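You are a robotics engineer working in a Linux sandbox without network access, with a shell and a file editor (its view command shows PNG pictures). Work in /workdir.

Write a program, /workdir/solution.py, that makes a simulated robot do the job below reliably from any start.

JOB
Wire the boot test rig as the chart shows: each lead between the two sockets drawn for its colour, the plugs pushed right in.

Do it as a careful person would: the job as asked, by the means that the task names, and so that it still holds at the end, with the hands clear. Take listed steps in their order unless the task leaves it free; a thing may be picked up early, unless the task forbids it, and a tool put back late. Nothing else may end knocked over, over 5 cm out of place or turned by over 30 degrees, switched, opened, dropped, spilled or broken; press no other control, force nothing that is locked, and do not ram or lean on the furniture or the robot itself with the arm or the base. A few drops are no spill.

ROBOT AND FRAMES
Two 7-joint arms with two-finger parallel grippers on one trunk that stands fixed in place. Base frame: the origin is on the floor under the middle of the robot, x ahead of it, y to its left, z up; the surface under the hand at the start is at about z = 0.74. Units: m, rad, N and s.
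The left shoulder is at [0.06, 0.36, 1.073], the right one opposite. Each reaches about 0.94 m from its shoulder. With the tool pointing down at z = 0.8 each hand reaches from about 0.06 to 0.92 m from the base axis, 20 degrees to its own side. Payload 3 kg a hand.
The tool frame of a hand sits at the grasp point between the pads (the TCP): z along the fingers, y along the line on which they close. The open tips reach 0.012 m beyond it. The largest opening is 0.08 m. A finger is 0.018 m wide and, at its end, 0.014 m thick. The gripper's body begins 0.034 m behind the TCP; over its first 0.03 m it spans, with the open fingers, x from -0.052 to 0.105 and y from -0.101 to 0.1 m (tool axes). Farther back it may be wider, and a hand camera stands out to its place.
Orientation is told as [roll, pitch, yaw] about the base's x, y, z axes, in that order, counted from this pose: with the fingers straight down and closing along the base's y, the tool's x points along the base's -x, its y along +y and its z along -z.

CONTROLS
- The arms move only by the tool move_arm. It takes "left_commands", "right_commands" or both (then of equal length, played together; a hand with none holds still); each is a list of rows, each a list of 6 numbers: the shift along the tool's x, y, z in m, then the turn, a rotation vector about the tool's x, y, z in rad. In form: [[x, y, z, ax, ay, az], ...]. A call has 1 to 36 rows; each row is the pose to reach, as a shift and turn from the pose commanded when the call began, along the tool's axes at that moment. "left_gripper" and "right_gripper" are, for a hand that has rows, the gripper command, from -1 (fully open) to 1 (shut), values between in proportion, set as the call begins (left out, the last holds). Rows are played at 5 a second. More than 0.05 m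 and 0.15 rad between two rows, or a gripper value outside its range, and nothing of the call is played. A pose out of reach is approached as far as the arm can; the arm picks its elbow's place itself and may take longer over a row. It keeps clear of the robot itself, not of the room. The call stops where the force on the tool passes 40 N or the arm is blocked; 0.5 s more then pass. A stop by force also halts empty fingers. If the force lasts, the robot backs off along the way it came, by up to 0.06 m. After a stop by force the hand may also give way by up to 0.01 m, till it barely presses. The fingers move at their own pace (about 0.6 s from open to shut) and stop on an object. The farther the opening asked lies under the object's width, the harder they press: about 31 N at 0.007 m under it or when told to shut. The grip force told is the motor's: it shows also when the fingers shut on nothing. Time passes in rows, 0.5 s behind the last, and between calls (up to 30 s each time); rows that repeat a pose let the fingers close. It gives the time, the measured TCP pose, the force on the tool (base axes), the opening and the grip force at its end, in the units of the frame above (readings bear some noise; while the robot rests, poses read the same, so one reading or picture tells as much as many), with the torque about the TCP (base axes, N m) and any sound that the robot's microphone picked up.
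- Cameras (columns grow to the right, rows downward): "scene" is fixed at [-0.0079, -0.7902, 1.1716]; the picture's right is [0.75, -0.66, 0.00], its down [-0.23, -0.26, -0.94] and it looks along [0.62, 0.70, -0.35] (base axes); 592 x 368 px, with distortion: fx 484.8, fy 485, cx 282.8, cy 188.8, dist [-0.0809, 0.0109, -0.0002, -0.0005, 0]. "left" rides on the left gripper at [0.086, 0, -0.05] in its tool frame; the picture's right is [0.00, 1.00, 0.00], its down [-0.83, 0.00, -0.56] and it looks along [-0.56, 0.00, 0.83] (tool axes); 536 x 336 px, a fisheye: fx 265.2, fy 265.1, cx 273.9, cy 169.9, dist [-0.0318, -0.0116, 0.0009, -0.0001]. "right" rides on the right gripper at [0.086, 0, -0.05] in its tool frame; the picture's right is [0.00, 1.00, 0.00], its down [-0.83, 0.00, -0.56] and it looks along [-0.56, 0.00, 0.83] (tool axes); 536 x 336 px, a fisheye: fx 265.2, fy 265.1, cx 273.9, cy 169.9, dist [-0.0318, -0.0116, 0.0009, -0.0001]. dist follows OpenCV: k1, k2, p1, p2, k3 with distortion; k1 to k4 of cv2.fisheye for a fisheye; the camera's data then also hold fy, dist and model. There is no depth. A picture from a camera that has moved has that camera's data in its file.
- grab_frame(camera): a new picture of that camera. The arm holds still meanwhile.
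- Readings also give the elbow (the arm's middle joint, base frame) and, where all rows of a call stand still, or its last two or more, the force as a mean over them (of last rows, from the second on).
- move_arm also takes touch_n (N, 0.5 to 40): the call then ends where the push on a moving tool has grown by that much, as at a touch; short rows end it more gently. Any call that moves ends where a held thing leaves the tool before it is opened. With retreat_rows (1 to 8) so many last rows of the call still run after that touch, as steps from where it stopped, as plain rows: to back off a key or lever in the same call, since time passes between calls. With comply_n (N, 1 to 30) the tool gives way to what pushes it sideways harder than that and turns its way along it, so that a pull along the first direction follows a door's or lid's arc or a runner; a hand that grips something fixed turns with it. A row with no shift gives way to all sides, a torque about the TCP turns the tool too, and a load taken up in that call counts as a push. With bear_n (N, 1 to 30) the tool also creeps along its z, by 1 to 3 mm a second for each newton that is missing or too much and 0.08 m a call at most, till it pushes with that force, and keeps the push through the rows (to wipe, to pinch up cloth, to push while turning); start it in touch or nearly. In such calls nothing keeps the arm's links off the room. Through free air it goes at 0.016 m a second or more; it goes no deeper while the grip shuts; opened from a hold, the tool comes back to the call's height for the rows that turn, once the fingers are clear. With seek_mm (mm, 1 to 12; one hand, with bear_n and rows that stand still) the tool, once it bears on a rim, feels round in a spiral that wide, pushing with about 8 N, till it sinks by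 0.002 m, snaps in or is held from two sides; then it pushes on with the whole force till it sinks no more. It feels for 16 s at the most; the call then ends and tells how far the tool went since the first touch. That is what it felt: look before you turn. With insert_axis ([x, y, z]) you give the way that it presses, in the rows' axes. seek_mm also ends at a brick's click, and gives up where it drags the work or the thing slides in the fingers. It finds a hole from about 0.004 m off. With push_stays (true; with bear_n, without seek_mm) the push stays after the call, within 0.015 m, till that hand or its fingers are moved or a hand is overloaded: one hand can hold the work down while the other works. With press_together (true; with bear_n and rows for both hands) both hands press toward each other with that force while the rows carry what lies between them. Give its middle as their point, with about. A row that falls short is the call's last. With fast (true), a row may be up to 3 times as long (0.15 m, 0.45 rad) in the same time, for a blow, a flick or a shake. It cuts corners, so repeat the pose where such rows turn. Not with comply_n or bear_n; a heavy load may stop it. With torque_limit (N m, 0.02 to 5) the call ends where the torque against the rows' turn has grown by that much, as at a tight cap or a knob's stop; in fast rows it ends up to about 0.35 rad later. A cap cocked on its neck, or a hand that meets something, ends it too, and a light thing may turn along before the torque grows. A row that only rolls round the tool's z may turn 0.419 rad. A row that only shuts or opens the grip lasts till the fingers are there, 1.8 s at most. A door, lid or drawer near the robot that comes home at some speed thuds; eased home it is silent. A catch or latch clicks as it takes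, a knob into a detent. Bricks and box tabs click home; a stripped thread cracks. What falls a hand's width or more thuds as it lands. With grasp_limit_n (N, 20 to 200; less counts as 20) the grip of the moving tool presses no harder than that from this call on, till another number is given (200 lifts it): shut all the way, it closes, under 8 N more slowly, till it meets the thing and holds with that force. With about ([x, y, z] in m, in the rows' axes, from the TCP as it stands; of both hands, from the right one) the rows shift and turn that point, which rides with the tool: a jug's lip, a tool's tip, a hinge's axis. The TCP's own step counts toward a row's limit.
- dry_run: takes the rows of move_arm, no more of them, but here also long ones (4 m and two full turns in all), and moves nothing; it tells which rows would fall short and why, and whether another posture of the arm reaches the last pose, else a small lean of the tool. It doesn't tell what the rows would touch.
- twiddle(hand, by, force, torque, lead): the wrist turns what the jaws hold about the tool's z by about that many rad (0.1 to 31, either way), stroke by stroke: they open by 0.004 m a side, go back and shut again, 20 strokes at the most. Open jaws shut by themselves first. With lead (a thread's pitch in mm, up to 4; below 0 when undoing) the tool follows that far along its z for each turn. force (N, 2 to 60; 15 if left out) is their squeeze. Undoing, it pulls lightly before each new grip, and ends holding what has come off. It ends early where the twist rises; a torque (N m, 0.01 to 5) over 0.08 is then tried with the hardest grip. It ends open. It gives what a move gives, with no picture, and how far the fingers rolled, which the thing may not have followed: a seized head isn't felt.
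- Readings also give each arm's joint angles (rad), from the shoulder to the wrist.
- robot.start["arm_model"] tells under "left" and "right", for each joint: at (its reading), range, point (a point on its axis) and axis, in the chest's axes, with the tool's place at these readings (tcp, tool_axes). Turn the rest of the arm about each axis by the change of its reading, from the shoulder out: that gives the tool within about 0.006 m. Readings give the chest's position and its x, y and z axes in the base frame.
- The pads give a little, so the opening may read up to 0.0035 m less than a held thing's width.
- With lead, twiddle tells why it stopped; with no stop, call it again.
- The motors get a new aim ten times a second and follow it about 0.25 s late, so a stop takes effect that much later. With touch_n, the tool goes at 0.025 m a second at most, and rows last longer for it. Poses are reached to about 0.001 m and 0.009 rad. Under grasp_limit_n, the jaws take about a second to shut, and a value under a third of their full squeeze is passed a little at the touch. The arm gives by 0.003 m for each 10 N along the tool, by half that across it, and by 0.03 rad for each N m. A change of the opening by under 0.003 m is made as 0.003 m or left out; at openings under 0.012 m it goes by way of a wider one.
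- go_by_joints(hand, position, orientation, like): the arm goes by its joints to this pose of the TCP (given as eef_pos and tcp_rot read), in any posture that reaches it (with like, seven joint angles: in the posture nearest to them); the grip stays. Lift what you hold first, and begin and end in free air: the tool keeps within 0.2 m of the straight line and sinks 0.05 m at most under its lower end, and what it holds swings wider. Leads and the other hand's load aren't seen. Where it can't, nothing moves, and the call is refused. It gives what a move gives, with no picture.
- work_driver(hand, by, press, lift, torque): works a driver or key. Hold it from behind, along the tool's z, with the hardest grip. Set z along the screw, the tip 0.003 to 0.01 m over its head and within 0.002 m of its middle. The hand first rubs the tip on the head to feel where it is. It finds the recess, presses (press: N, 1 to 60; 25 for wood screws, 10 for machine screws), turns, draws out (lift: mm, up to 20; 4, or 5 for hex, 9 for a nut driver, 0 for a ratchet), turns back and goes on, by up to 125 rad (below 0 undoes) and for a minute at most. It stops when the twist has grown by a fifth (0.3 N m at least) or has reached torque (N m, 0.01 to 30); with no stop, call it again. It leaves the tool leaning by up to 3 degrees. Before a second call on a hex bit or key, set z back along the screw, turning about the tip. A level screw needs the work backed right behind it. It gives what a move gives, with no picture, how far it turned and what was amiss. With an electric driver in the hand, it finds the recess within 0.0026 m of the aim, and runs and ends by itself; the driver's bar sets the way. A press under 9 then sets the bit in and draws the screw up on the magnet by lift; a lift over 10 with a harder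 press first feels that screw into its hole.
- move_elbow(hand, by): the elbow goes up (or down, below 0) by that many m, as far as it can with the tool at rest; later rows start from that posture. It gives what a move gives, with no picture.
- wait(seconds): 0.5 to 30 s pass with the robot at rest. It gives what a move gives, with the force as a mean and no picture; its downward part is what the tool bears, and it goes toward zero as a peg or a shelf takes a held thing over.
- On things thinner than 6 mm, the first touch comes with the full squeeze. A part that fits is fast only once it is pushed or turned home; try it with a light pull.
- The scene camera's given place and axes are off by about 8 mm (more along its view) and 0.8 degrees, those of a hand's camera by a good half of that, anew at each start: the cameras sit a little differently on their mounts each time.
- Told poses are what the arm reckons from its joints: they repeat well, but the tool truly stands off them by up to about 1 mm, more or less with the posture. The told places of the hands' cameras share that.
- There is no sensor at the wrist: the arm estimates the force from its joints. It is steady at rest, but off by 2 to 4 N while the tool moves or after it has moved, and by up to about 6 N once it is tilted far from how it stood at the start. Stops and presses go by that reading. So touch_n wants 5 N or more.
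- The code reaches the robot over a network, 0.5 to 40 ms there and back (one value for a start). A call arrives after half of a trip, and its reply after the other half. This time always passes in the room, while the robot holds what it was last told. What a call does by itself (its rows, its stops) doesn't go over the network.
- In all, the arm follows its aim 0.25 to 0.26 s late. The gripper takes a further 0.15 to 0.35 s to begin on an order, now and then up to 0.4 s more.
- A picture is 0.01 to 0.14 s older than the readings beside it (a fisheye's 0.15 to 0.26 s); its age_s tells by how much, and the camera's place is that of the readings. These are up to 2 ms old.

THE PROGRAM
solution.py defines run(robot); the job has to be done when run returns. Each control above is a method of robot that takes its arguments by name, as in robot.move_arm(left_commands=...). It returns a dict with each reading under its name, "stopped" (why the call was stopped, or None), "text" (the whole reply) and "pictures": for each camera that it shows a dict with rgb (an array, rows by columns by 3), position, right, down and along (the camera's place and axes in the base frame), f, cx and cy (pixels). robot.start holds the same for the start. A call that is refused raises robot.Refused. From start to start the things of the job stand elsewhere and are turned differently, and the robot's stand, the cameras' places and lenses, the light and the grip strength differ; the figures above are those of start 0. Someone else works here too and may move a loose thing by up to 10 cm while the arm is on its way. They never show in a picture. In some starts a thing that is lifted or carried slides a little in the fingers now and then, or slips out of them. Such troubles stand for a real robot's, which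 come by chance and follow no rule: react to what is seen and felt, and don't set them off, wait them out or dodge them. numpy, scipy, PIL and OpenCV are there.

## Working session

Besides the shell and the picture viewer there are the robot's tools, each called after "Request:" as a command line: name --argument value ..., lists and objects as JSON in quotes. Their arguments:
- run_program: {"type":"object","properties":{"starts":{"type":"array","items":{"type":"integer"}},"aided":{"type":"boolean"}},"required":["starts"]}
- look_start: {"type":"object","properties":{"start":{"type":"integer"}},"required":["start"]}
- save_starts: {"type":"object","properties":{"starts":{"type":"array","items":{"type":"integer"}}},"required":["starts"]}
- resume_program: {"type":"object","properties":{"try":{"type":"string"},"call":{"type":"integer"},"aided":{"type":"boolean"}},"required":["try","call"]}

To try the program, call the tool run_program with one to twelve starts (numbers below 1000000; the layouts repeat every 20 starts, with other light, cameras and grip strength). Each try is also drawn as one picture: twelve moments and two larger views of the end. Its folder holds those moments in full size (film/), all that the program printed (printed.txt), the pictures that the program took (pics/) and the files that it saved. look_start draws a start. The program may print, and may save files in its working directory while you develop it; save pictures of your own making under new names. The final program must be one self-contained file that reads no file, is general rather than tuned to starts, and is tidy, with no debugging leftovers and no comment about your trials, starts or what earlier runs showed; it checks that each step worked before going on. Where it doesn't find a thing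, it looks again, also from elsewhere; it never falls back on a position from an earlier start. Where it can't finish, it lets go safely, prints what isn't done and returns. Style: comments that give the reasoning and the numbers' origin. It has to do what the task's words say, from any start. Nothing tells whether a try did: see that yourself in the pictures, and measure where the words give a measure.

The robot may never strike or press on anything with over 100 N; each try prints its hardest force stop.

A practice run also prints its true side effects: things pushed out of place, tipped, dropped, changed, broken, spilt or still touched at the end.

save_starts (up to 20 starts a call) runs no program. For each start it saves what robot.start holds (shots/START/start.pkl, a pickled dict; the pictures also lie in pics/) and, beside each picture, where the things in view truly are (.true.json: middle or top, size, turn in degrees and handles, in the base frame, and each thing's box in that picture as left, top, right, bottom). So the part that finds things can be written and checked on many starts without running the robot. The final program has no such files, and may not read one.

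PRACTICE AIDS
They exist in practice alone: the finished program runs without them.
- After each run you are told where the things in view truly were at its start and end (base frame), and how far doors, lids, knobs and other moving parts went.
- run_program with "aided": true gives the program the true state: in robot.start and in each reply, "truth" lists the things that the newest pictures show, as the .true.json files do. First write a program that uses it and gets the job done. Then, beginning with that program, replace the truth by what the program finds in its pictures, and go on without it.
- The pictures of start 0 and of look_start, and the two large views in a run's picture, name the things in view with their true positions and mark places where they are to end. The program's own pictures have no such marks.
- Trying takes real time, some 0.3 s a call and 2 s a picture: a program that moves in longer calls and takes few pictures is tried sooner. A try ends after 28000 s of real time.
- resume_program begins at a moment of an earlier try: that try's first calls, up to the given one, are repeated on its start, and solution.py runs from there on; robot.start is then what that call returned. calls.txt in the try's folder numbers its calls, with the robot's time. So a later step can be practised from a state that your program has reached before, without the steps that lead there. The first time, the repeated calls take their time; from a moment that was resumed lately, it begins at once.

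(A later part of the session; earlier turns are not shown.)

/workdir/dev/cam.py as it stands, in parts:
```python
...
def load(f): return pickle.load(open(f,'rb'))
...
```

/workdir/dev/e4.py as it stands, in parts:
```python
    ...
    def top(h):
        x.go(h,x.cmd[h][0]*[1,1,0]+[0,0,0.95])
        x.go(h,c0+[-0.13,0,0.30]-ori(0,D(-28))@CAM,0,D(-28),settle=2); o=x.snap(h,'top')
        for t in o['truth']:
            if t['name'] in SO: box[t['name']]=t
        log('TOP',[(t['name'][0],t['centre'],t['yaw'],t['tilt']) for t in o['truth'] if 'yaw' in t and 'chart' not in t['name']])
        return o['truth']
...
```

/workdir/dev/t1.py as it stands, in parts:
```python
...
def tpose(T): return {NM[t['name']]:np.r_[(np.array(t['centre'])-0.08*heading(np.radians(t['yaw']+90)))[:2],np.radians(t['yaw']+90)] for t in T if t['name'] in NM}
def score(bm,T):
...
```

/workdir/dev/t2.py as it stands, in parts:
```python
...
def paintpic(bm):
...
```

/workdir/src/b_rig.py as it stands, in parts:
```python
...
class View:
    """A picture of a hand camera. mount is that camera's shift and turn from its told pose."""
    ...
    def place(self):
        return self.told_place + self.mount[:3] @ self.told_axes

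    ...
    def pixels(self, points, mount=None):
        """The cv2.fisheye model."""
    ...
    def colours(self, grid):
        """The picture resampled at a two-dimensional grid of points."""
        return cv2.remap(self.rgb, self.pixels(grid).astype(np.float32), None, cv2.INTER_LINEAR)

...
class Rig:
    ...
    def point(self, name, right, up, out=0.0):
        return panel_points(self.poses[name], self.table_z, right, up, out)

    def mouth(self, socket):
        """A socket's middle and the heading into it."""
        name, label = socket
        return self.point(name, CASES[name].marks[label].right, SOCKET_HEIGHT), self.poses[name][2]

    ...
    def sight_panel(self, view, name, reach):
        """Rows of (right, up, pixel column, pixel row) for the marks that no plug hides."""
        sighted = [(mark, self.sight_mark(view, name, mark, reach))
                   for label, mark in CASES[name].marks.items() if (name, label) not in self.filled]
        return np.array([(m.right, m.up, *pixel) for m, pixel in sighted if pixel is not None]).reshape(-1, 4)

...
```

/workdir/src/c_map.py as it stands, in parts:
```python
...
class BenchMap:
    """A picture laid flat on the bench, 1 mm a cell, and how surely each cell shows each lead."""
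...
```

```bash
cd /workdir && cat dev/base2.py dev/e4.py dev/t1.py dev/t2.py dev/show.py dev/cam.py
```

```text
import numpy as np, pickle, cv2
from scipy.spatial.transform import Rotation as Rot
R0=np.diag([-1.,1,-1]); D=np.radians
def rot_of(rpy): return Rot.from_euler('xyz',rpy).as_matrix()@R0
def Rz(a): return Rot.from_rotvec([0,0,a]).as_matrix()
def Ry(a): return Rot.from_rotvec([0,a,0]).as_matrix()
def ori(y,t): return Rz(y)@Ry(-t)@R0
def G(w): return 1-2*w/0.08
LOG=open('log.txt','w')
def log(*a): print(*a,file=LOG,flush=True)
class X:
    def __init__(s,robot):
        s.r=robot; s.last=robot.start; s.n=0; s.cmd={h:s.pose(h) for h in('left','right')}; s.yt={h:(0,0) for h in s.cmd}
    def pose(s,h): return np.array(s.last[h+'_eef_pos']),rot_of(s.last[h+'_tcp_rot'])
    def call(s,name,**k):
        o=getattr(s.r,name)(**k)
        if 'left_eef_pos' in o: s.last=o
        if o.get('heard'): log('HEARD',o['heard'])
        return o
    def go(s,h,p=None,yaw=None,tilt=None,step=0.04,rstep=0.12,grip=None,settle=0,**k):
        p0,Ra=s.cmd[h]; y0,t0=s.yt[h]
        p=p0 if p is None else np.array(p,float); yaw=y0 if yaw is None else yaw; tilt=t0 if tilt is None else tilt
        n=max(1,int(np.ceil(max(np.linalg.norm(p-p0)/step,np.hypot(yaw-y0,tilt-t0)/rstep))))
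        off=Rot.from_matrix(ori(y0,t0).T@Ra).as_rotvec()
        P=[(p0+(p-p0)*u,ori(y0+(yaw-y0)*u,t0+(tilt-t0)*u)@Rot.from_rotvec(off*(1-u)).as_matrix()) for u in np.arange(1,n+1)/n]; P+=[P[-1]]*settle
        while P:
            c,P=P[:20],P[20:]; p0,Ra=s.cmd[h]
            kk={h+'_commands':[[*map(float,Ra.T@(a-p0)),*map(float,Rot.from_matrix(Ra.T@b).as_rotvec())] for a,b in c],**k}
            if grip is not None: kk[h+'_gripper']=grip
            o=s.call('move_arm',**kk); s.cmd[h]=s.pose(h) if o['stopped'] else c[-1]
            if o['stopped']: break
        s.yt[h]=(yaw,tilt); pe,Re=s.pose(h)
        log(f"go {h} t={o['time']:.1f} err {np.round((pe-p)*1000,1)} {np.degrees(Rot.from_matrix(Re.T@ori(yaw,tilt)).magnitude()):.1f} F {o[h+'_wrist_force']} w {o[h+'_gripper_width']} q {np.round(o[h+'_joint angles'],1)} {o['stopped'] or ''}")
        return o
    def snap(s,cam,tag=''):
        o=s.call('grab_frame',camera=cam)
        d={k:v for k,v in o.items() if k!='pictures'}; d['pic']=o['pictures'][cam]; d['last']={k:v for k,v in s.last.items() if k!='pictures'}; d['cam']=cam
        pickle.dump(d,open(f's{s.n:03d}_{cam}_{tag}.pkl','wb')); s.n+=1
        return o
SO={'bench supply':{'w':-57,'b':-19,'r':57},'ammeter':{'r':-42,'y':0},'boot dock':{'y':-44,'b':-2,'w':43}}
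CAM=np.array([0.086,0,-0.05]); T=D(25)
def run(robot):
    x=X(robot); box={t['name']:t for t in robot.start['truth'] if t['name'] in SO}; done=[]
    def panel(n):
        b=box[n]; a=D(b['yaw']+90); return np.array([*b['centre'][:2],0.74])-0.08*Rz(a)[:,0],a
    def dist(p):
        return min(np.hypot(l[0],max(abs(l[1])-0.075,0)) for l in [Rz(panel(n)[1]).T@(np.array(p)-panel(n)[0]) for n in SO])
    def park(h): x.go(h,x.cmd[h][0]*[1,1,0]+[0,0,1.0]); x.go(h,[0.38,0.6*(1 if h=='left' else -1),1.03],0,0)
    def top(h):
        x.go(h,x.cmd[h][0]*[1,1,0]+[0,0,0.95])
        x.go(h,c0+[-0.13,0,0.30]-ori(0,D(-28))@CAM,0,D(-28),settle=2); o=x.snap(h,'top')
        for t in o['truth']:
            if t['name'] in SO: box[t['name']]=t
        log('TOP',[(t['name'][0],t['centre'],t['yaw'],t['tilt']) for t in o['truth'] if 'yaw' in t and 'chart' not in t['name']])
        return o['truth']
    def plugs(h,c):
        tr=top(h); L=[dict(t) for t in tr if t['name'][0]==c and 'plug' in t['name'] and t['centre'][2]<0.765]
        for t in L:
            a=D(t['yaw']+90); want=D(90 if c in 'rw' else -90)
            t['az']=a if np.cos(a-want)>0 else a-np.pi
            t['az']=want+(t['az']-want+np.pi)%(2*np.pi)-np.pi
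        return sorted(L,key=lambda t:-dist(t['centre']))
    def inhand(h,c,tag):
        o=x.snap(h,tag); p,R=x.pose(h); F=R@R0.T@Ry(T)
        for t in o['truth']:
            if t['name'][0]==c and 'plug' in t['name'] and np.linalg.norm(t['centre']-p)<0.03: log('INHAND',tag,np.round(F.T@(t['centre']-p)*1000,1),t['tilt'],t['yaw'])
    def rake(h,pl,by):
        ax=Rz(pl['az'])[:,0]; m=np.array(pl['centre'])-0.016*ax; t=D(-32)
        p=m+[0.016,0,0]; p[2]=0.74+0.0165; y=np.pi*(1 if h=='right' else -1)
        x.go(h,p+[-0.03,0,0.16],y,t,grip=G(0.012)); x.go(h,p+[0,0,0.03],step=0.02); x.go(h,p,step=0.01,touch_n=8)
        x.go(h,p+[-by-0.005,0,0],step=0.01); x.go(h,p+[-by+0.005,0,0.02],step=0.01); x.go(h,p+[-by,0,0.16])
    def do(h,c,pl,inst):
        az=pl['az']; ax=Rz(az)[:,0]; front=np.array(pl['centre'])+ax*(0.015 if c=='w' else 0.0115)
        g=front-0.021*ax; g[2]=0.74+0.0157
        x.go(h,g+[0,0,0.15],az,T,grip=G(0.026)); x.go(h,g+[0,0,0.03],step=0.02,settle=2); x.snap(h,'pre')
        o=x.go(h,g,step=0.01,touch_n=8)
        if o['stopped']: return
        x.go(h,g,grip=1,settle=5); inhand(h,c,'held')
        x.go(h,g+[0,0,0.08],step=0.02)
        o,a=panel(inst); f=Rz(a)[:,0]; s=o+Rz(a)@[0,-SO[inst][c]/1000,0.034]
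        e=s-f*(0.021+(0.008 if c=='w' else 0.016))+[0,0,0.0157-(0.004 if c=='w' else 0.006)]
        m=g+[0,0,0.08]; m[0]=min(m[0],e[0]-0.09); x.go(h,m,step=0.02)
        x.go(h,e-0.09*f+[0,0,0.06],a,step=0.025,settle=2); inhand(h,c,'carry')
        x.go(h,e-0.04*f,step=0.02,settle=2); inhand(h,c,'front')
        x.go(h,e-0.003*f,step=0.02,settle=2)
        o=x.call('move_arm',**{h+'_commands':[[0]*6]*10},bear_n=28,seek_mm=5,insert_axis=list(map(float,ori(a,T).T@f))); x.cmd[h]=x.pose(h)
        log('SEEK',o['time'],o['stopped'],o.get(h+'_mean force'),'went',np.round(Rz(a).T@(x.pose(h)[0]-e)*1000,1),np.round(np.degrees(Rot.from_matrix(x.pose(h)[1]@ori(a,T).T).as_rotvec()),1)); inhand(h,c,'in')
        o=x.call('move_arm',**{h+'_commands':[[0]*6]*3,h+'_gripper':G(0.024)})
        p,R=x.pose(h); x.go(h,p+[0,0,0.03]-0.005*f,step=0.015); x.go(h,p+[0,0,0.10]-0.03*f)
    c0=panel('ammeter')[0]
    park('right')
    for h,c,insts in(('left','b',('boot dock','bench supply')),('right','r',('bench supply','ammeter')),('left','y',('boot dock','ammeter')),('right','w',('bench supply','boot dock'))):
        for inst in insts:
            for k in range(3):
                pl=plugs(h,c)[0]; d=dist(pl['centre']); log('PLUG',c,inst,d,np.degrees(pl['az']))
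                if d>0.118: break
                rake(h,pl,0.135-d)
            do(h,c,pl,inst)
        top(h); park(h)
import sys,glob,time,pickle; sys.path.insert(0,'dev')
exec(''.join(open('src/'+f).read() for f in('a_facts.py','b_rig.py','c_map.py')))
from kin import things
from cam import load
NM={'bench supply':'supply','ammeter':'ammeter','boot dock':'dock'}
def tpose(T): return {NM[t['name']]:np.r_[(np.array(t['centre'])-0.08*heading(np.radians(t['yaw']+90)))[:2],np.radians(t['yaw']+90)] for t in T if t['name'] in NM}
def score(bm,T):
    s=''
    for c in CHART:
        P=bm.plugs(c); TT=[t for t in T if t['name'].startswith(c) and 'plug' in t['name']]
        s+=f' {c[0]}{len(TT)}:'
        for p in P:
            t=min(TT,key=lambda t:np.linalg.norm(t['centre']-p.middle)) if TT else dict(centre=p.middle*0,yaw=0)
            d=(t['centre']-p.middle)@turned(p.yaw)*1000
            s+=f"[{p.score:.2f} {d[0]:.1f} {d[1]:.1f} {(np.degrees(p.yaw)-t['yaw'])%180-90:.0f} n{len(p.cable)}]"
    return s
if __name__=='__main__':
  for s in (2,3,10,17):
    T=things(s); TP=tpose(T); rig=Rig()
    for h in('left','right'):
        mount=np.zeros(6); F=sorted(glob.glob(f'runs/004_start{s}/s*{h}*.pkl')); V=[View(load(f)['pic'],mount) for f in F]
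        t0=time.time()
        if h=='left':
            print([rig.search(V[0],n) for n in CASES],[np.round((rig.poses[n]-TP[n])*1000) for n in rig.poses],time.time()-t0)
        t0=time.time(); m=rig.calibrate(V[:5],mount)
        print(s,h,round(m,2),np.round(mount*1000,1),round(rig.table_z,4),[np.round((rig.poses[n]-TP[n])*1000,1) for n in rig.poses],round(time.time()-t0,1))
        t0=time.time(); bm=BenchMap(V[1],rig,V[1].place(),0.22,0.42); print(score(bm,T),round(time.time()-t0,1))
import sys; sys.path.insert(0,'dev')
from t1 import *
def paintpic(bm):
    im=np.zeros(bm.seen.shape+(3,),np.float32)+60*bm.seen[...,None]+40*bm.bench[...,None]
    for c,col in(('red',(255,0,0)),('yellow',(255,220,0)),('black',(0,0,255)),('white',(255,255,255))):
        a=bm.paint[c][...,None]; im=im*(1-a)+a*np.array(col)
    im=im.astype(np.uint8)
    for c in CHART:
        for p in bm.plugs(c):
            f=lambda q:tuple(int(v) for v in np.rint(bm._cells(q)))
            cv2.line(im,f(p.middle),f(p.middle+0.04*heading(p.yaw)),(0,255,0),1)
            for q in p.cable: cv2.circle(im,f(q),1,(0,255,255),-1)
    return im[::-1,::-1]
if __name__=='__main__':
  ims=[]
  for s in (3,10):
    rig=Rig(); mount=np.zeros(6); V=[View(load(f)['pic'],mount) for f in sorted(glob.glob(f'runs/004_start{s}/s*right*.pkl'))]
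    [rig.search(V[0],n) for n in CASES]; rig.calibrate(V[:5],mount)
    bm=BenchMap(V[1],rig,V[1].place(),0.2,0.4); ims.append(paintpic(bm)); print(score(bm,things(s)))
    p=bm.plugs('yellow')[0]
    for ah in (0,-0.05):
        g=(p.middle+UP*.005+ah*heading(p.yaw)+np.arange(-9,10,1.5)[:,None]/1000*heading(p.yaw+np.pi/2))[None]; print(V[1].colours(g)[0].astype(int).T)
  cv2.imwrite('v/a.png',np.hstack(ims)[:,:,::-1])
import pickle,sys,cv2,numpy as np,os
# show.py out scale cols files...
out,sc,cols=sys.argv[1],float(sys.argv[2]),int(sys.argv[3]); ims=[]
for f in sys.argv[4:]:
    im=pickle.load(open(f,'rb'))['pic']['rgb'][:,:,::-1].copy() if f.endswith('pkl') else cv2.imread(f)
    im=cv2.resize(im,(int(536*sc),int(336*sc)),interpolation=cv2.INTER_CUBIC)
    cv2.putText(im,os.path.basename(f)[:-4],(5,18),0,0.55,(0,255,255),1); ims.append(im)
while len(ims)%cols: ims.append(ims[0]*0)
cv2.imwrite(out,np.vstack([np.hstack(ims[i:i+cols]) for i in range(0,len(ims),cols)]))
import numpy as np,cv2,pickle
def load(f): return pickle.load(open(f,'rb'))
def proj(p,P):
    P=np.asarray(P,float); M=np.array([p['right'],p['down'],p['along']]); c=(P-p['position'])@M.T
    r=np.hypot(c[...,0],c[...,1]); k=p['dist']
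    if p['model']=='fisheye':
        t=np.arctan2(r,c[...,2]); t2=t*t; s=t*(1+t2*(k[0]+t2*(k[1]+t2*(k[2]+t2*k[3]))))/np.maximum(r,1e-12)
    else:
        r2=(r/c[...,2])**2; s=(1+k[0]*r2+k[1]*r2*r2)/c[...,2]
    return np.stack([p['cx']+p['f']*s*c[...,0],p['cy']+p['fy']*s*c[...,1]],-1)
def rect(p,o,u,v,ur,vr,res):
    U,V=np.meshgrid(np.arange(ur[0],ur[1],res),np.arange(vr[0],vr[1],res))
    uv=proj(p,np.array(o)+U[...,None]*np.array(u)+V[...,None]*np.array(v)).astype(np.float32)
    return cv2.remap(p['rgb'],uv[...,0],uv[...,1],cv2.INTER_CUBIC)
def grid(im,ur,vr,res,st=0.01):
    im=im.copy()
    for a in np.arange(np.ceil(ur[0]/st)*st,ur[1],st):
        x=int(round((a-ur[0])/res)); im[::3,min(x,im.shape[1]-1)]=(0,255,255); cv2.putText(im,f'{a*1000:.0f}',(x+1,10),0,0.35,(255,255,0),1)
    for a in np.arange(np.ceil(vr[0]/st)*st,vr[1],st):
        y=int(round((a-vr[0])/res)); im[min(y,im.shape[0]-1),::3]=(0,255,255); cv2.putText(im,f'{a*1000:.0f}',(1,y-1),0,0.35,(255,255,0),1)
    return im
```

```bash
cd /workdir && ls runs/004_start3 runs/005_start2 runs/005_start12 | head -150; cat dev/e3.py dev/kin.py; python dev/show.py v/a.png 1.2 2 runs/004_start3/s*left*.pkl | head; python dev/show.py v/b.png 1.2 2 runs/004_start3/s*right*.pkl
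```

```text
runs/004_start3:
calls.txt
film
film.png
pics
printed.txt
s000_left_over.pkl
s001_left_top.pkl
s002_left_cal.pkl
s003_left_cal.pkl
s004_left_cal.pkl
s005_left_cal.pkl
s006_left_cal.pkl
s007_left_cal.pkl
s008_right_over.pkl
s009_right_top.pkl
s010_right_cal.pkl
s011_right_cal.pkl
s012_right_cal.pkl
s013_right_cal.pkl
s014_right_cal.pkl
s015_right_cal.pkl
solution.py

runs/005_start12:
calls.txt
film
film.png
log.txt
pics
printed.txt
s000_left_top.pkl
s001_left_pre.pkl
s002_left_held.pkl
s003_left_carry.pkl
s004_left_front.pkl
s005_left_in.pkl
s006_left_top.pkl
s007_left_top.pkl
s008_left_top.pkl
s009_left_pre.pkl
s010_left_top.pkl
s011_right_top.pkl
s012_right_pre.pkl
s013_right_held.pkl
s014_right_carry.pkl
s015_right_front.pkl
s016_right_in.pkl
s017_right_top.pkl
s018_right_top.pkl
s019_right_top.pkl
s020_right_pre.pkl
s021_right_held.pkl
s022_right_carry.pkl
s023_right_front.pkl
s024_right_in.pkl
s025_right_top.pkl
s026_left_top.pkl
s027_left_pre.pkl
s028_left_held.pkl
s029_left_carry.pkl
s030_left_front.pkl
s031_left_in.pkl
s032_left_top.pkl
s033_left_top.pkl
s034_left_pre.pkl
s035_left_held.pkl
s036_left_carry.pkl
s037_left_front.pkl
s038_left_in.pkl
s039_left_top.pkl
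s040_right_top.pkl
s041_right_pre.pkl
s042_right_top.pkl
s043_right_pre.pkl
s044_right_held.pkl
s045_right_carry.pkl
s046_right_front.pkl
s047_right_in.pkl
s048_right_top.pkl
solution.py

runs/005_start2:
calls.txt
film
film.png
log.txt
pics
printed.txt
s000_left_top.pkl
s001_left_pre.pkl
s002_left_held.pkl
s003_left_carry.pkl
s004_left_front.pkl
s005_left_in.pkl
s006_left_top.pkl
s007_left_top.pkl
solution.py
CAM=np.array([0.086,0,-0.05])
def run(robot):
    x=X(robot); A={h:Arm(robot.start,h) for h in('left','right')}
    box={t['name']:t for t in robot.start['truth']}
    def jump(h,p,R,j7):
        q0=np.array([0.4,0.2,0,2.2,0,0.8,j7]); q=A[h].ik(np.array(p),R,q0)
        o=x.call('go_by_joints',hand=h,position=list(map(float,p)),orientation=list(map(float,Rot.from_matrix(R@R0.T).as_euler('xyz'))),like=list(map(float,q0 if q is None else q)))
        print('jump',o['time'],q,o[h+'_joint angles'],o['stopped'])
    def look(h,tag):
        x.call('wait',seconds=0.5); o=x.snap(h,tag)
        for t in o['truth']: box[t['name']]=t
    x.go('right',[0.35,-0.5,1.05])
    for h,sg in(('left',1),('right',-1)):
        x.go(h,[0.47,-0.03,1.02],R0); look(h,'over')
        c=np.array(box['ammeter']['centre']); c[0]-=0.08; c[2]=0.773
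        R=grip(0,np.radians(-28),'A'); x.go(h,c+[-0.13,0.05*sg,0.26]-R@CAM,R); look(h,'top')
        c[1]+=0.08*sg
        for al in (0.8,0,-0.8):
            R=grip(al*sg,np.radians(8),'A'); cam=c+Rz(al*sg)@[-0.15,0,0.16]
            x.go(h,cam-R@CAM,R); look(h,'cal')
        x.go(h,x.pose(h)[0]+[-0.05,0,0.08])
        R=grip(0,np.radians(45),'B'); cam=c+[-0.11,0,0.2]
        jump(h,cam-R@CAM+[-0.03,0,0.1],R,-2.7)
        x.go(h,cam-R@CAM,R); look(h,'cal')
        R=grip(-0.9*sg*-1,np.radians(35),'B'); cam=c+[-0.12,0,0.2]
        x.go(h,cam-R@CAM,R); look(h,'cal')
        R=grip(1.57*sg,np.radians(25),'B'); cam=c+[-0.13,-0.08*sg,0.2]
        x.go(h,cam-R@CAM,R); look(h,'cal')
        x.go(h,x.pose(h)[0]+[-0.03,0,0.1])
        jump(h,[0.35,0.5*sg,1.05],R0,0)
    print(robot.dry_run(left_commands=[[0,0,0.1,0,0,0],[-0.9,0,0.1,0,0,0],[0,0,0.1,0,0,2.9]]))
    print(robot.dry_run(left_commands=[[0,0,0.1,0,0,0],[0,0,0.1,0,0,-1]]))
import numpy as np,pickle,json
from scipy.spatial.transform import Rotation as Rot
R0=np.diag([-1.,1,-1])
def Rz(a): return Rot.from_rotvec([0,0,a]).as_matrix()
def Ry(a): return Rot.from_rotvec([0,a,0]).as_matrix()
def rod(a,t):
    K=np.array([[0,-a[2],a[1]],[a[2],0,-a[0]],[-a[1],a[0],0]]); return np.eye(3)+np.sin(t)*K+(1-np.cos(t))*K@K
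class Arm:
    def __init__(s,st,h):
        m=st['arm_model'][h]; s.c=np.array(st['chest position']); s.at=np.array(m['at']); s.rng=np.array(m['range']); s.pt=np.array(m['point']); s.ax=np.array(m['axis']); s.ax/=np.linalg.norm(s.ax,axis=1)[:,None]
        s.tcp=np.array(m['tcp']); s.R=np.array(m['tool_axes']).T
    def fk(s,q):
        R=np.eye(3); t=np.zeros(3); P=[];A=[]
        for i in range(7):
            P.append(R@s.pt[i]+t); A.append(R@s.ax[i])
            r=rod(s.ax[i],q[i]-s.at[i]); t=t+R@(s.pt[i]-r@s.pt[i]); R=R@r
        p=R@s.tcp+t; A=np.array(A);P=np.array(P)
        return p+s.c,R@s.R,np.vstack([np.cross(A,p-P).T,A.T]),P+s.c
    def ik(s,p,R,q,m=0.1):
        q=q.copy()
        for it in range(60):
            a,Ra,J,_=s.fk(q); e=np.r_[p-a,0.3*Rot.from_matrix(R@Ra.T).as_rotvec()]
            if np.linalg.norm(e)<3e-4: return q
            J=J*np.array([1,1,1,.3,.3,.3])[:,None]
            d=J.T@np.linalg.solve(J@J.T+1e-3*np.eye(6),e); d*=min(1,0.4/np.abs(d).max())
            q=np.clip(q+d,s.rng[:,0]+m,s.rng[:,1]-m)
def things(i):
    T={}
    for c in ['scene','left','right']:
        for t in json.load(open(f'shots/{i}/pics/000_{c}.true.json'))['things']: T[(t['name'],tuple(t['centre']))]=t
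    return list(T.values())
def grip(az,t,cfg):
    R=Rz(az)@Ry(-t)@R0
    return R if cfg=='A' else R@Rz(np.pi)
```

View /workdir/v/b.png

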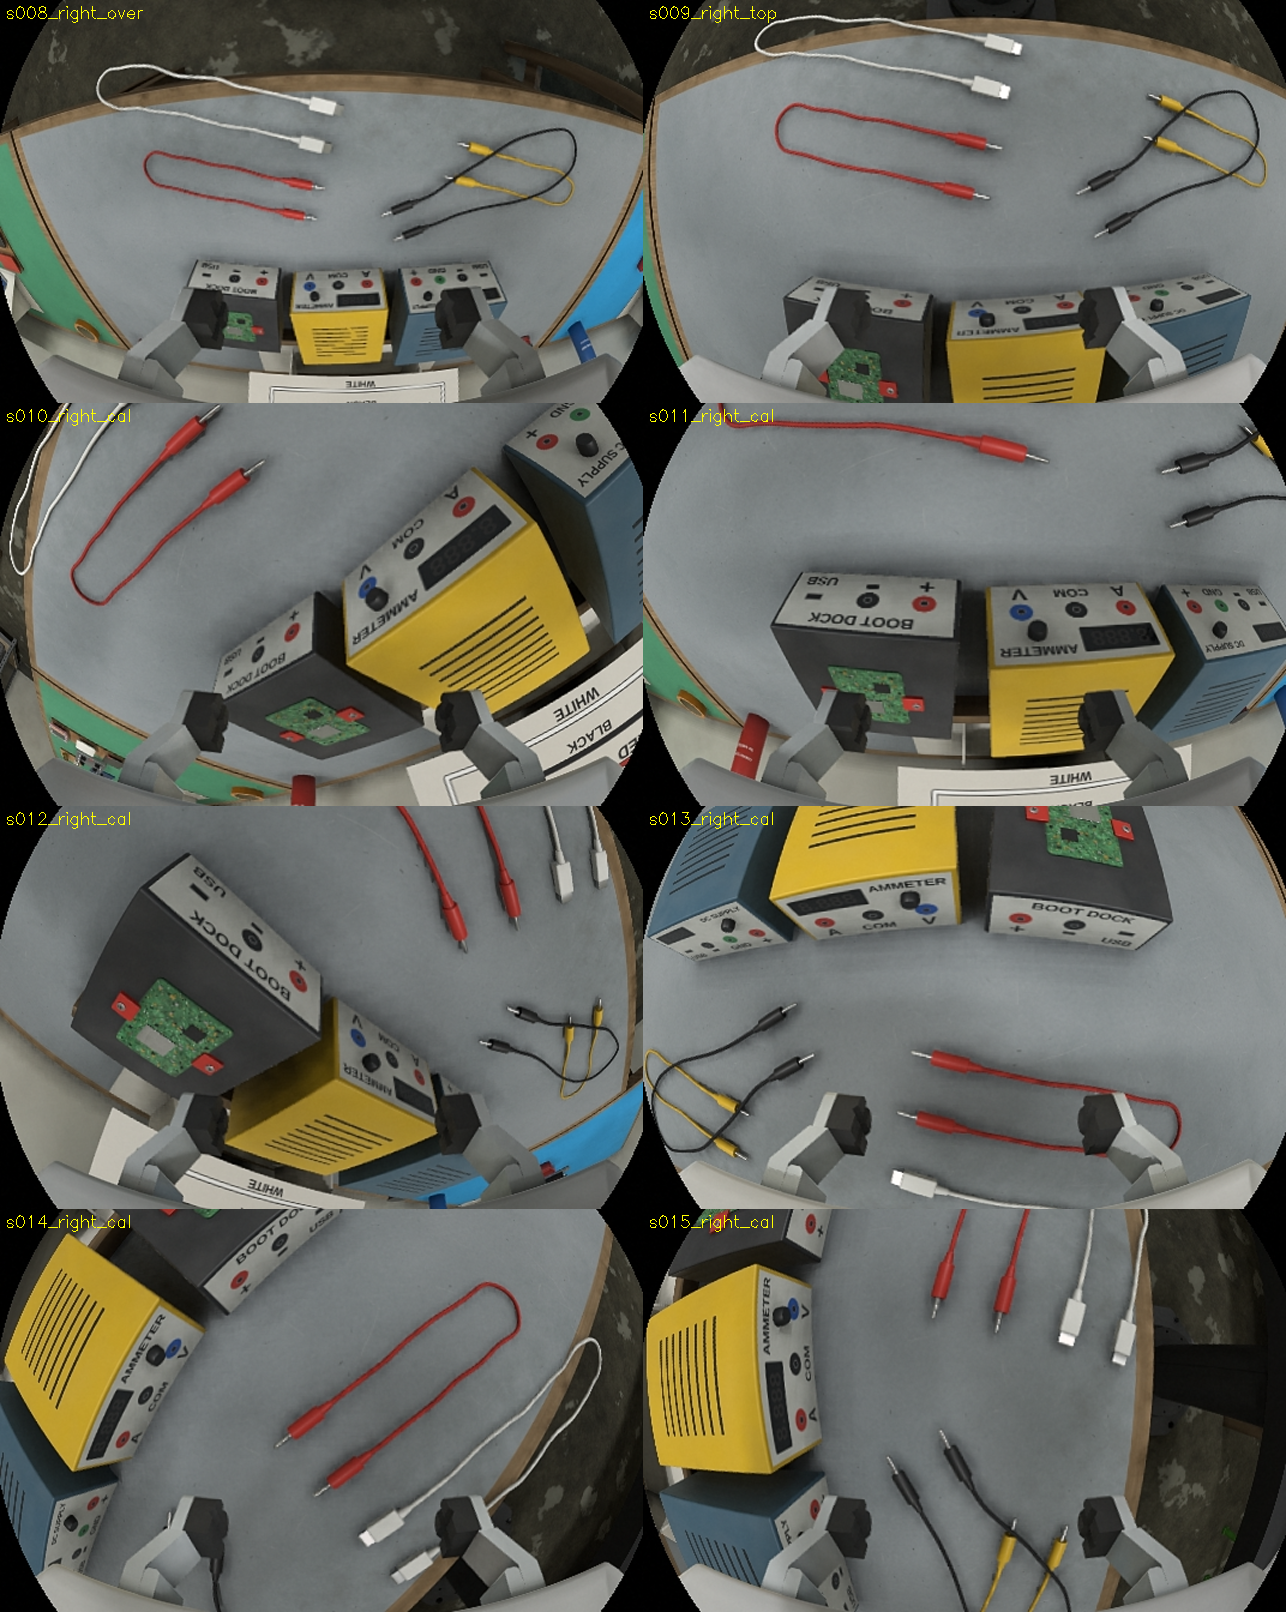

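```bash
cd /workdir && cat > dev/t3.py <<'E'
import sys; sys.path.insert(0,'dev')
from t2 import *
# calibrate on 005_start12 with the truth for instrument poses
M={}
for h in('left','right'):
    F=[f for f in sorted(glob.glob(f'runs/005_start12/s*{h}*.pkl'))]
    data=[]
    mount=np.zeros(6)
    for reach in(0.014,0.006,0.003):
        data=[]
        for f in F:
            d=load(f); rig=Rig(); rig.poses=tpose(d['truth']); v=View(d['pic'],mount)
            for n in rig.poses:
                m=rig.sight_panel(v,n,reach)
                if len(m): data.append((v,rig.point(n,m[:,0],m[:,1]),m[:,2:]))
        fit=least_squares(lambda x:np.concatenate([(v.pixels(P,x)-u).ravel() for v,P,u in data]),mount,loss='cauchy',f_scale=0.7 if reach<0.01 else 3,x_scale=0.005); mount[:]=fit.x
    print(h,np.round(mount*1000,1),np.median(abs(fit.fun))); M[h]=mount
pickle.dump(M,open('dev/m12.pkl','wb'))
ims=[]
for f in sorted(glob.glob('runs/005_start12/s*top.pkl')):
    d=load(f); rig=Rig(); rig.poses=tpose(d['truth']); v=View(d['pic'],M[d['cam']])
    for t in d['truth']:
        if 'plug' in t['name'] and t['centre'][2]>0.765:
            s=min([s for c in CHART for s in CHART[c]],key=lambda s:np.linalg.norm(rig.mouth(s)[0]-t['centre'])); rig.filled.add(s)
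    T=[t for t in d['truth'] if 'plug' in t['name'] and t['centre'][2]<0.765]
    bm=BenchMap(v,rig,v.place(),0.2,0.4); print(f[-18:-4],score(bm,T))
    if f[-17:-14] in('026','033','042') or f[-18:-15] in ('026','033','042') or any(k in f for k in('s026','s033','s042')):
        xs,ys=np.meshgrid(np.arange(bm.seen.shape[0]),np.arange(bm.seen.shape[1]),indexing='ij'); g=np.dstack([xs*.001+bm.corner[0],ys*.001+bm.corner[1],xs*0+.745])
        ims.append(np.hstack([v.colours(g).astype(np.uint8)[::-1,::-1],paintpic(bm)]))
cv2.imwrite('v/a.png',np.vstack(ims)[:,:,::-1])
E
python dev/t3.py
```

```text
left [-2.3 -5.   2.7 -3.6  4.9  5.4] 0.2891399704070352
right [ 1.8  7.2 -2.1 -9.3 -1.8  3. ] 0.40181918948559314
/s000_left_top  b2:[1.06 3.5 -1.0 0 n40][1.04 4.4 -1.3 -0 n40] r2:[1.02 6.1 0.1 1 n40][1.01 6.3 0.8 1 n40] y2:[0.91 3.9 -0.9 -1 n21][0.89 4.5 -0.8 -1 n28] w2:[1.13 1.1 1.4 -0 n40][1.08 0.0 0.8 0 n40]
/s006_left_top  b1:[1.05 2.8 0.6 1 n40] r2:[1.01 5.5 -0.7 1 n40][1.00 6.2 -0.1 1 n40] y2:[0.91 4.3 0.0 -1 n11][0.84 4.7 0.0 0 n15] w2:[1.13 1.1 0.5 -0 n39][1.08 -0.3 -0.0 0 n40]
/s007_left_top  b1:[1.05 1.8 -0.0 0 n40] r2:[1.02 5.3 -0.1 1 n40][1.00 6.0 0.5 1 n40] y2:[0.90 4.8 -0.1 0 n25][0.90 4.9 -0.6 -0 n19] w2:[1.13 0.7 0.7 -0 n39][1.10 -0.4 0.1 1 n40]
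/s008_left_top  b1:[1.03 1.8 -0.5 -1 n40] r2:[1.01 5.4 0.1 1 n40][1.00 5.5 0.8 1 n40] y2:[0.89 5.4 -0.7 -0 n19][0.88 5.2 -1.0 0 n18] w2:[1.13 0.2 0.8 -0 n39][1.08 -0.7 0.2 1 n40]
/s010_left_top  b1:[1.03 2.1 -0.6 -0 n40] r2:[1.03 5.0 -0.4 0 n40][1.02 5.8 0.3 1 n40] y2:[0.92 4.3 -0.6 0 n19][0.91 4.7 -0.2 -1 n17] w2:[1.12 1.4 0.7 0 n40][1.10 0.2 -0.1 1 n40]
s011_right_top  b1:[1.01 1.3 -0.7 -1 n40] r2:[1.05 5.5 0.9 1 n32][1.05 5.1 0.1 0 n40] y2:[0.97 5.5 -0.5 -1 n40][0.93 5.6 -0.5 -2 n40] w2:[1.13 1.2 0.3 -0 n40][1.09 -0.3 -0.7 1 n40]
s017_right_top  b1:[1.04 1.7 -0.6 -1 n40][0.70 145.2 -56.8 31 n40][0.67 -117.0 24.6 20 n28][0.64 121.0 256.7 -30 n40] r1:[1.04 1.5 0.4 0 n40] y2:[0.95 5.2 0.1 -1 n11][0.92 5.9 -0.1 -1 n39] w2:[1.13 0.7 -0.2 0 n40][1.09 -0.5 -1.2 1 n40]
s018_right_top  b1:[1.04 1.8 -0.9 -0 n40][0.70 -116.6 12.2 12 n27][0.68 157.0 -52.9 29 n40][0.67 133.2 242.8 -24 n40] r1:[1.06 2.1 0.3 0 n40] y2:[0.96 4.9 -0.1 -1 n40][0.95 6.1 -0.3 -1 n40] w2:[1.13 0.6 0.1 -0 n40][1.09 -0.5 -0.8 1 n40]
s019_right_top  b1:[1.03 2.0 -0.5 0 n40][0.69 -115.2 19.0 17 n27][0.67 113.1 257.7 -30 n40][0.66 161.2 -56.7 31 n40] r1:[1.05 2.3 -0.3 0 n40] y2:[0.97 5.9 -0.1 -1 n39][0.93 4.6 0.4 -1 n40] w2:[1.13 1.1 0.3 -0 n40][1.10 0.2 -0.7 0 n40]
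s025_right_top  b1:[1.05 1.2 -0.7 -1 n40][0.68 131.0 243.5 -27 n40] r0: y2:[0.78 5.4 -0.2 -2 n40][0.74 6.8 -0.6 -0 n39] w2:[1.13 0.6 -0.4 -0 n40][1.08 -0.7 -1.3 0 n40]
/s026_left_top  b1:[1.03 1.1 0.1 -1 n40][0.63 102.7 264.7 -35 n40] r0: y2:[0.76 5.4 -0.5 -2 n21][0.71 4.8 -0.4 -0 n27] w2:[1.13 0.5 1.3 -0 n40][1.10 -0.4 0.6 0 n40]
/s032_left_top  b1:[1.00 2.4 0.3 1 n40] r0: y2:[0.93 1.3 1.6 1 n40][0.88 3.6 0.8 -0 n40] w2:[1.10 -0.1 -0.0 0 n39][1.05 0.7 0.3 0 n40]
/s033_left_top  b1:[0.98 1.4 0.3 0 n40] r0: y2:[0.94 0.9 0.7 1 n39][0.90 4.0 0.2 -0 n39] w2:[1.11 0.6 0.1 -1 n40][1.10 -0.9 0.2 1 n39]
/s039_left_top  b1:[1.02 2.7 0.4 1 n40][0.66 108.7 -261.7 -76 n34][0.63 152.2 228.8 -32 n40] r0: y2:[0.86 6.8 0.6 -1 n13][0.77 5.0 -0.6 -3 n6] w2:[1.13 1.9 0.8 -0 n39][1.10 -0.0 0.7 0 n40]
s040_right_top  b1:[0.95 -0.7 1.2 1 n40][0.66 151.8 230.2 -32 n40][0.63 -103.4 263.5 -75 n40] r0: y2: w2:[1.14 3.3 2.5 -0 n40][1.08 1.0 1.5 -1 n40]
s042_right_top  b1:[1.01 -0.1 0.5 1 n40] r0: y2: w2:[1.13 2.9 2.0 1 n40][1.09 1.6 0.1 1 n40]
s048_right_top  b1:[1.00 0.3 2.9 1 n40][0.63 47.5 -299.4 -64 n30] r0: y2: w1:[1.06 2.9 2.2 -1 n40]
```

View /workdir/v/a.png

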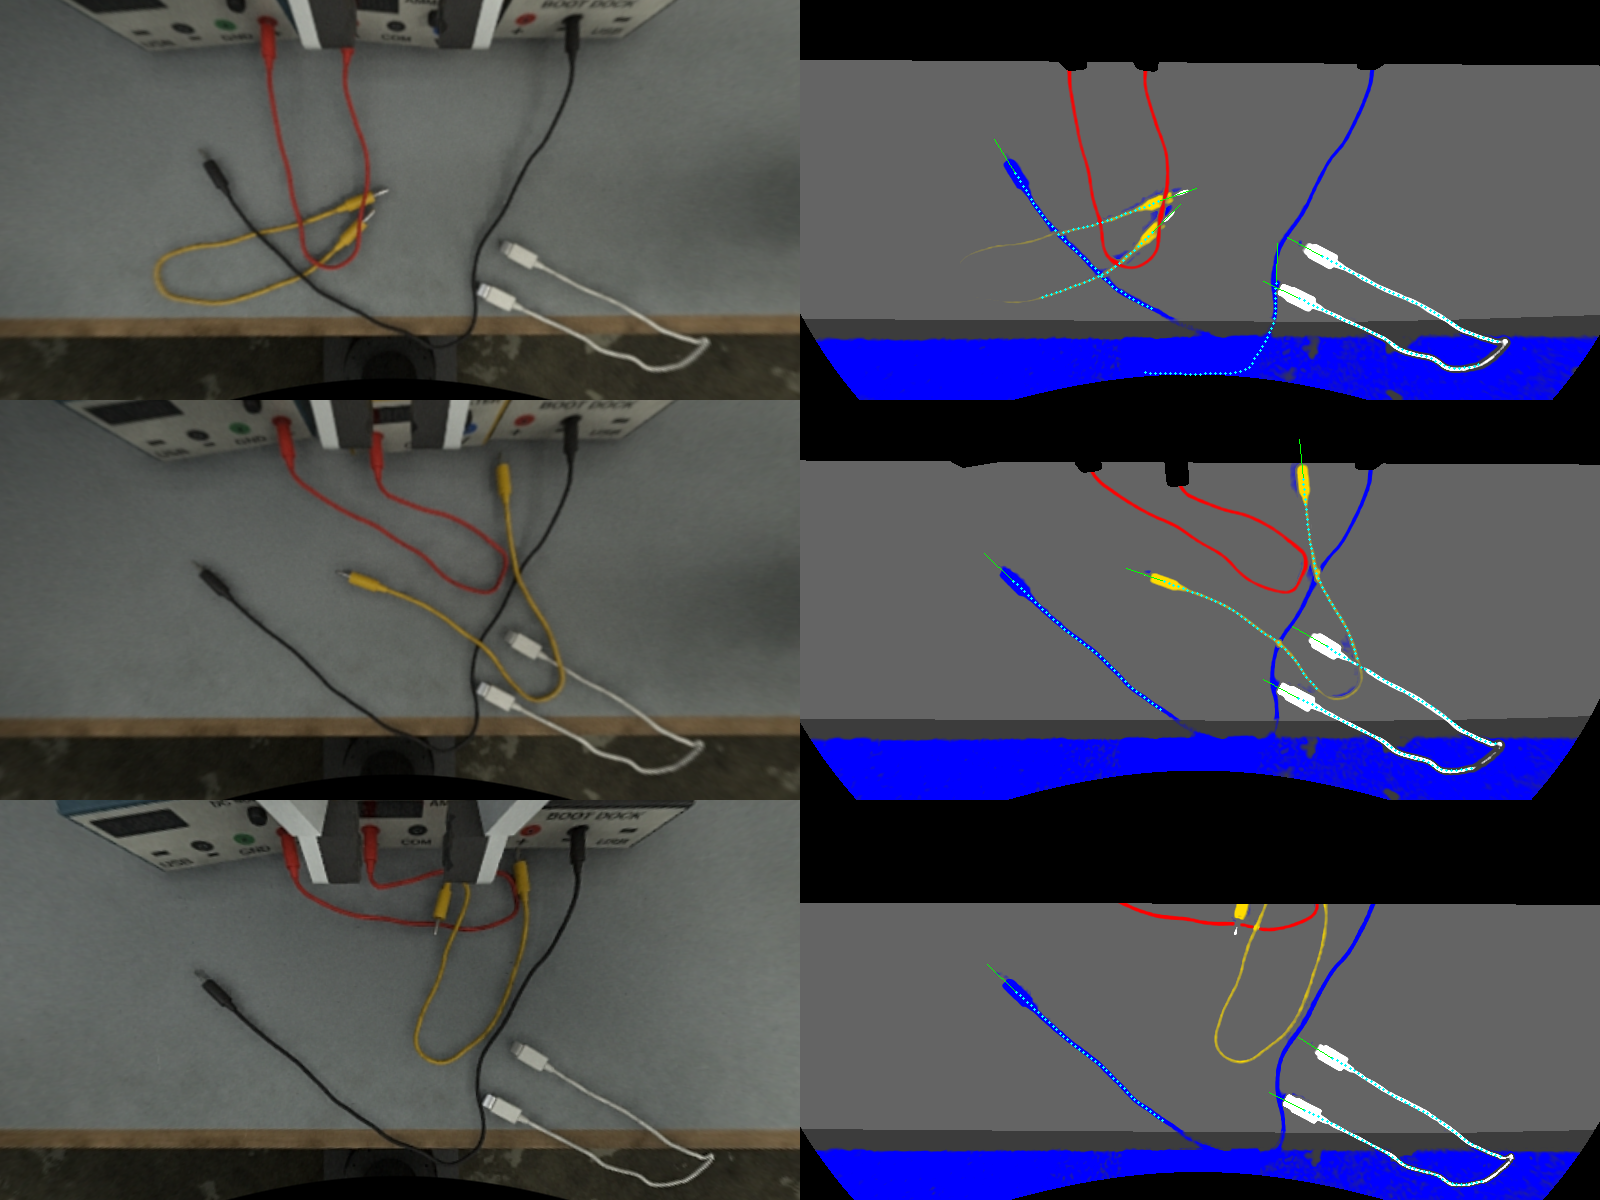

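```bash
cd /workdir && grep -h -E "SEEK|HEARD|INHAND (held|in)|PLUG" runs/005_start12/log.txt runs/005_start2/log.txt | cut -c1-420; echo; grep -i -E "seek|sank|went" runs/002_start0/printed.txt runs/003_start1/printed.txt | cut -c1-400 | head; python dev/show.py v/a.png 1.0 3 runs/005_start12/s0{03,04,05,14,15,16,29,30,31,45,46,47}_*.pkl
```

```text
PLUG b boot dock 0.12160550426428864 -63.999999999999986
INHAND held [ 9.3 -0.2 -9.6] 90 26.0
HEARD snap
SEEK 30.7 stopped in row 10 (left hand): it sank and bears again, or is held from two sides; the commanded pose is now the measured one [-10.41, -0.53, 0.5] went [24.6  0.2 -0.2] [4.8 2.1 2.1]
INHAND in [ 3.8 -0.1 -9.4] 90 92.0
PLUG b bench supply 0.06142385229782056 -149.0
PLUG b bench supply 0.11259961817389023 -149.99999999999994
PLUG b bench supply 0.1253586814060356 -149.99999999999994
PLUG r bench supply 0.14253736437758235 117.0
INHAND held [10.  -0.1 -9.2] 90 27.0
SEEK 132.9 stopped in row 10 (right hand): it sank and bears again, or is held from two sides; the commanded pose is now the measured one [-10.28, -1.24, 1.23] went [13.9 -0.4 -2.7] [-1.5 -0.1 -3. ]
INHAND in [10.8  0.4 -7. ] 90 -88.0
PLUG r ammeter 0.0766519868406627 58.99999999999999
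PLUG r ammeter 0.07878111836836414 54.0
PLUG r ammeter 0.07766263842745741 52.00000000000002
INHAND held [ 7.1 -0.6 -9.8] 90 -39.0
HEARD snap
SEEK 224.7 stopped in row 10 (right hand): it sank and bears again, or is held from two sides; the commanded pose is now the measured one [-9.55, 0.24, 0.46] went [45.8  3.2 -1.3] [-0.1  6.  -3.1]
INHAND in [ 4.5 -0.3 -8. ] 90 -95.0
PLUG y boot dock 0.1886701969727074 -45.0
INHAND held [ 10.9   1.  -15. ] 88 49.0
SEEK 263.5 stopped in row 10 (left hand): the held thing left the tool; the commanded pose is now the measured one [-4.97, 0.06, 1.49] went [22.7 -0.7  7.7] [-0.6  0.4 -0.6]
PLUG y ammeter 0.09803299835615423 -121.0
PLUG y ammeter 0.12475594371913606 -109.99999999999997
INHAND held [ 8.8  0.3 -9.8] 90 160.0
SEEK 317.9 stopped in row 10 (left hand): it sank and bears again, or is held from two sides; the commanded pose is now the measured one [-16.85, 1.58, 1.19] went [20.5  6.9 -4.7] [ 0.4  5.2 -0.5]
INHAND in [  0.6   0.4 -10. ] 85 -85.0
PLUG w bench supply 0.26000000000000006 63.0
PLUG w boot dock 0.25900000000000006 62.000000000000014
INHAND held [  5.9   3.4 -10.2] 90 -27.0
HEARD snap
SEEK 371.9 stopped in row 10 (right hand): it sank and bears again, or is held from two sides; the commanded pose is now the measured one [-10.15, -0.39, 1.98] went [11.9 -3.6  1.1] [ 0.3  1.9 -0.3]
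INHAND in [  3.5   2.6 -12.7] 89 -90.0
PLUG b boot dock 0.12917559775841164 -79.0
INHAND held [10.   0.6 -9.6] 90 11.0
HEARD snap
SEEK 29.9 stopped in row 10 (left hand): it sank and bears again, or is held from two sides; the commanded pose is now the measured one [-7.45, 1.79, 0.6] went [27.3 -0.2 -0.3] [1.4 3.5 0.2]
INHAND in [ 9.6  0.5 -8.8] 91 84.0
PLUG b bench supply 0.06515766985229701 -154.0

runs/003_start1/printed.txt:the right tool went since the first touch: [0.0003, -0.0043, -0.0062]
runs/003_start1/printed.txt:went [22.5 -3.8 -5.9]
runs/003_start1/printed.txt:the right tool went since the first touch: [0.0001, -0.0031, 0.0049]
runs/003_start1/printed.txt:went [22.4 -2.2  4.5]
runs/003_start1/printed.txt:the left tool went since the first touch: [0.0246, 0.0038, 0.0008]
runs/003_start1/printed.txt:stopped in row 10 (left hand): it sank and bears again, or is held from two sides; the commanded pose is now the measured one
runs/003_start1/printed.txt:went [26.6  3.7  0.8]
```

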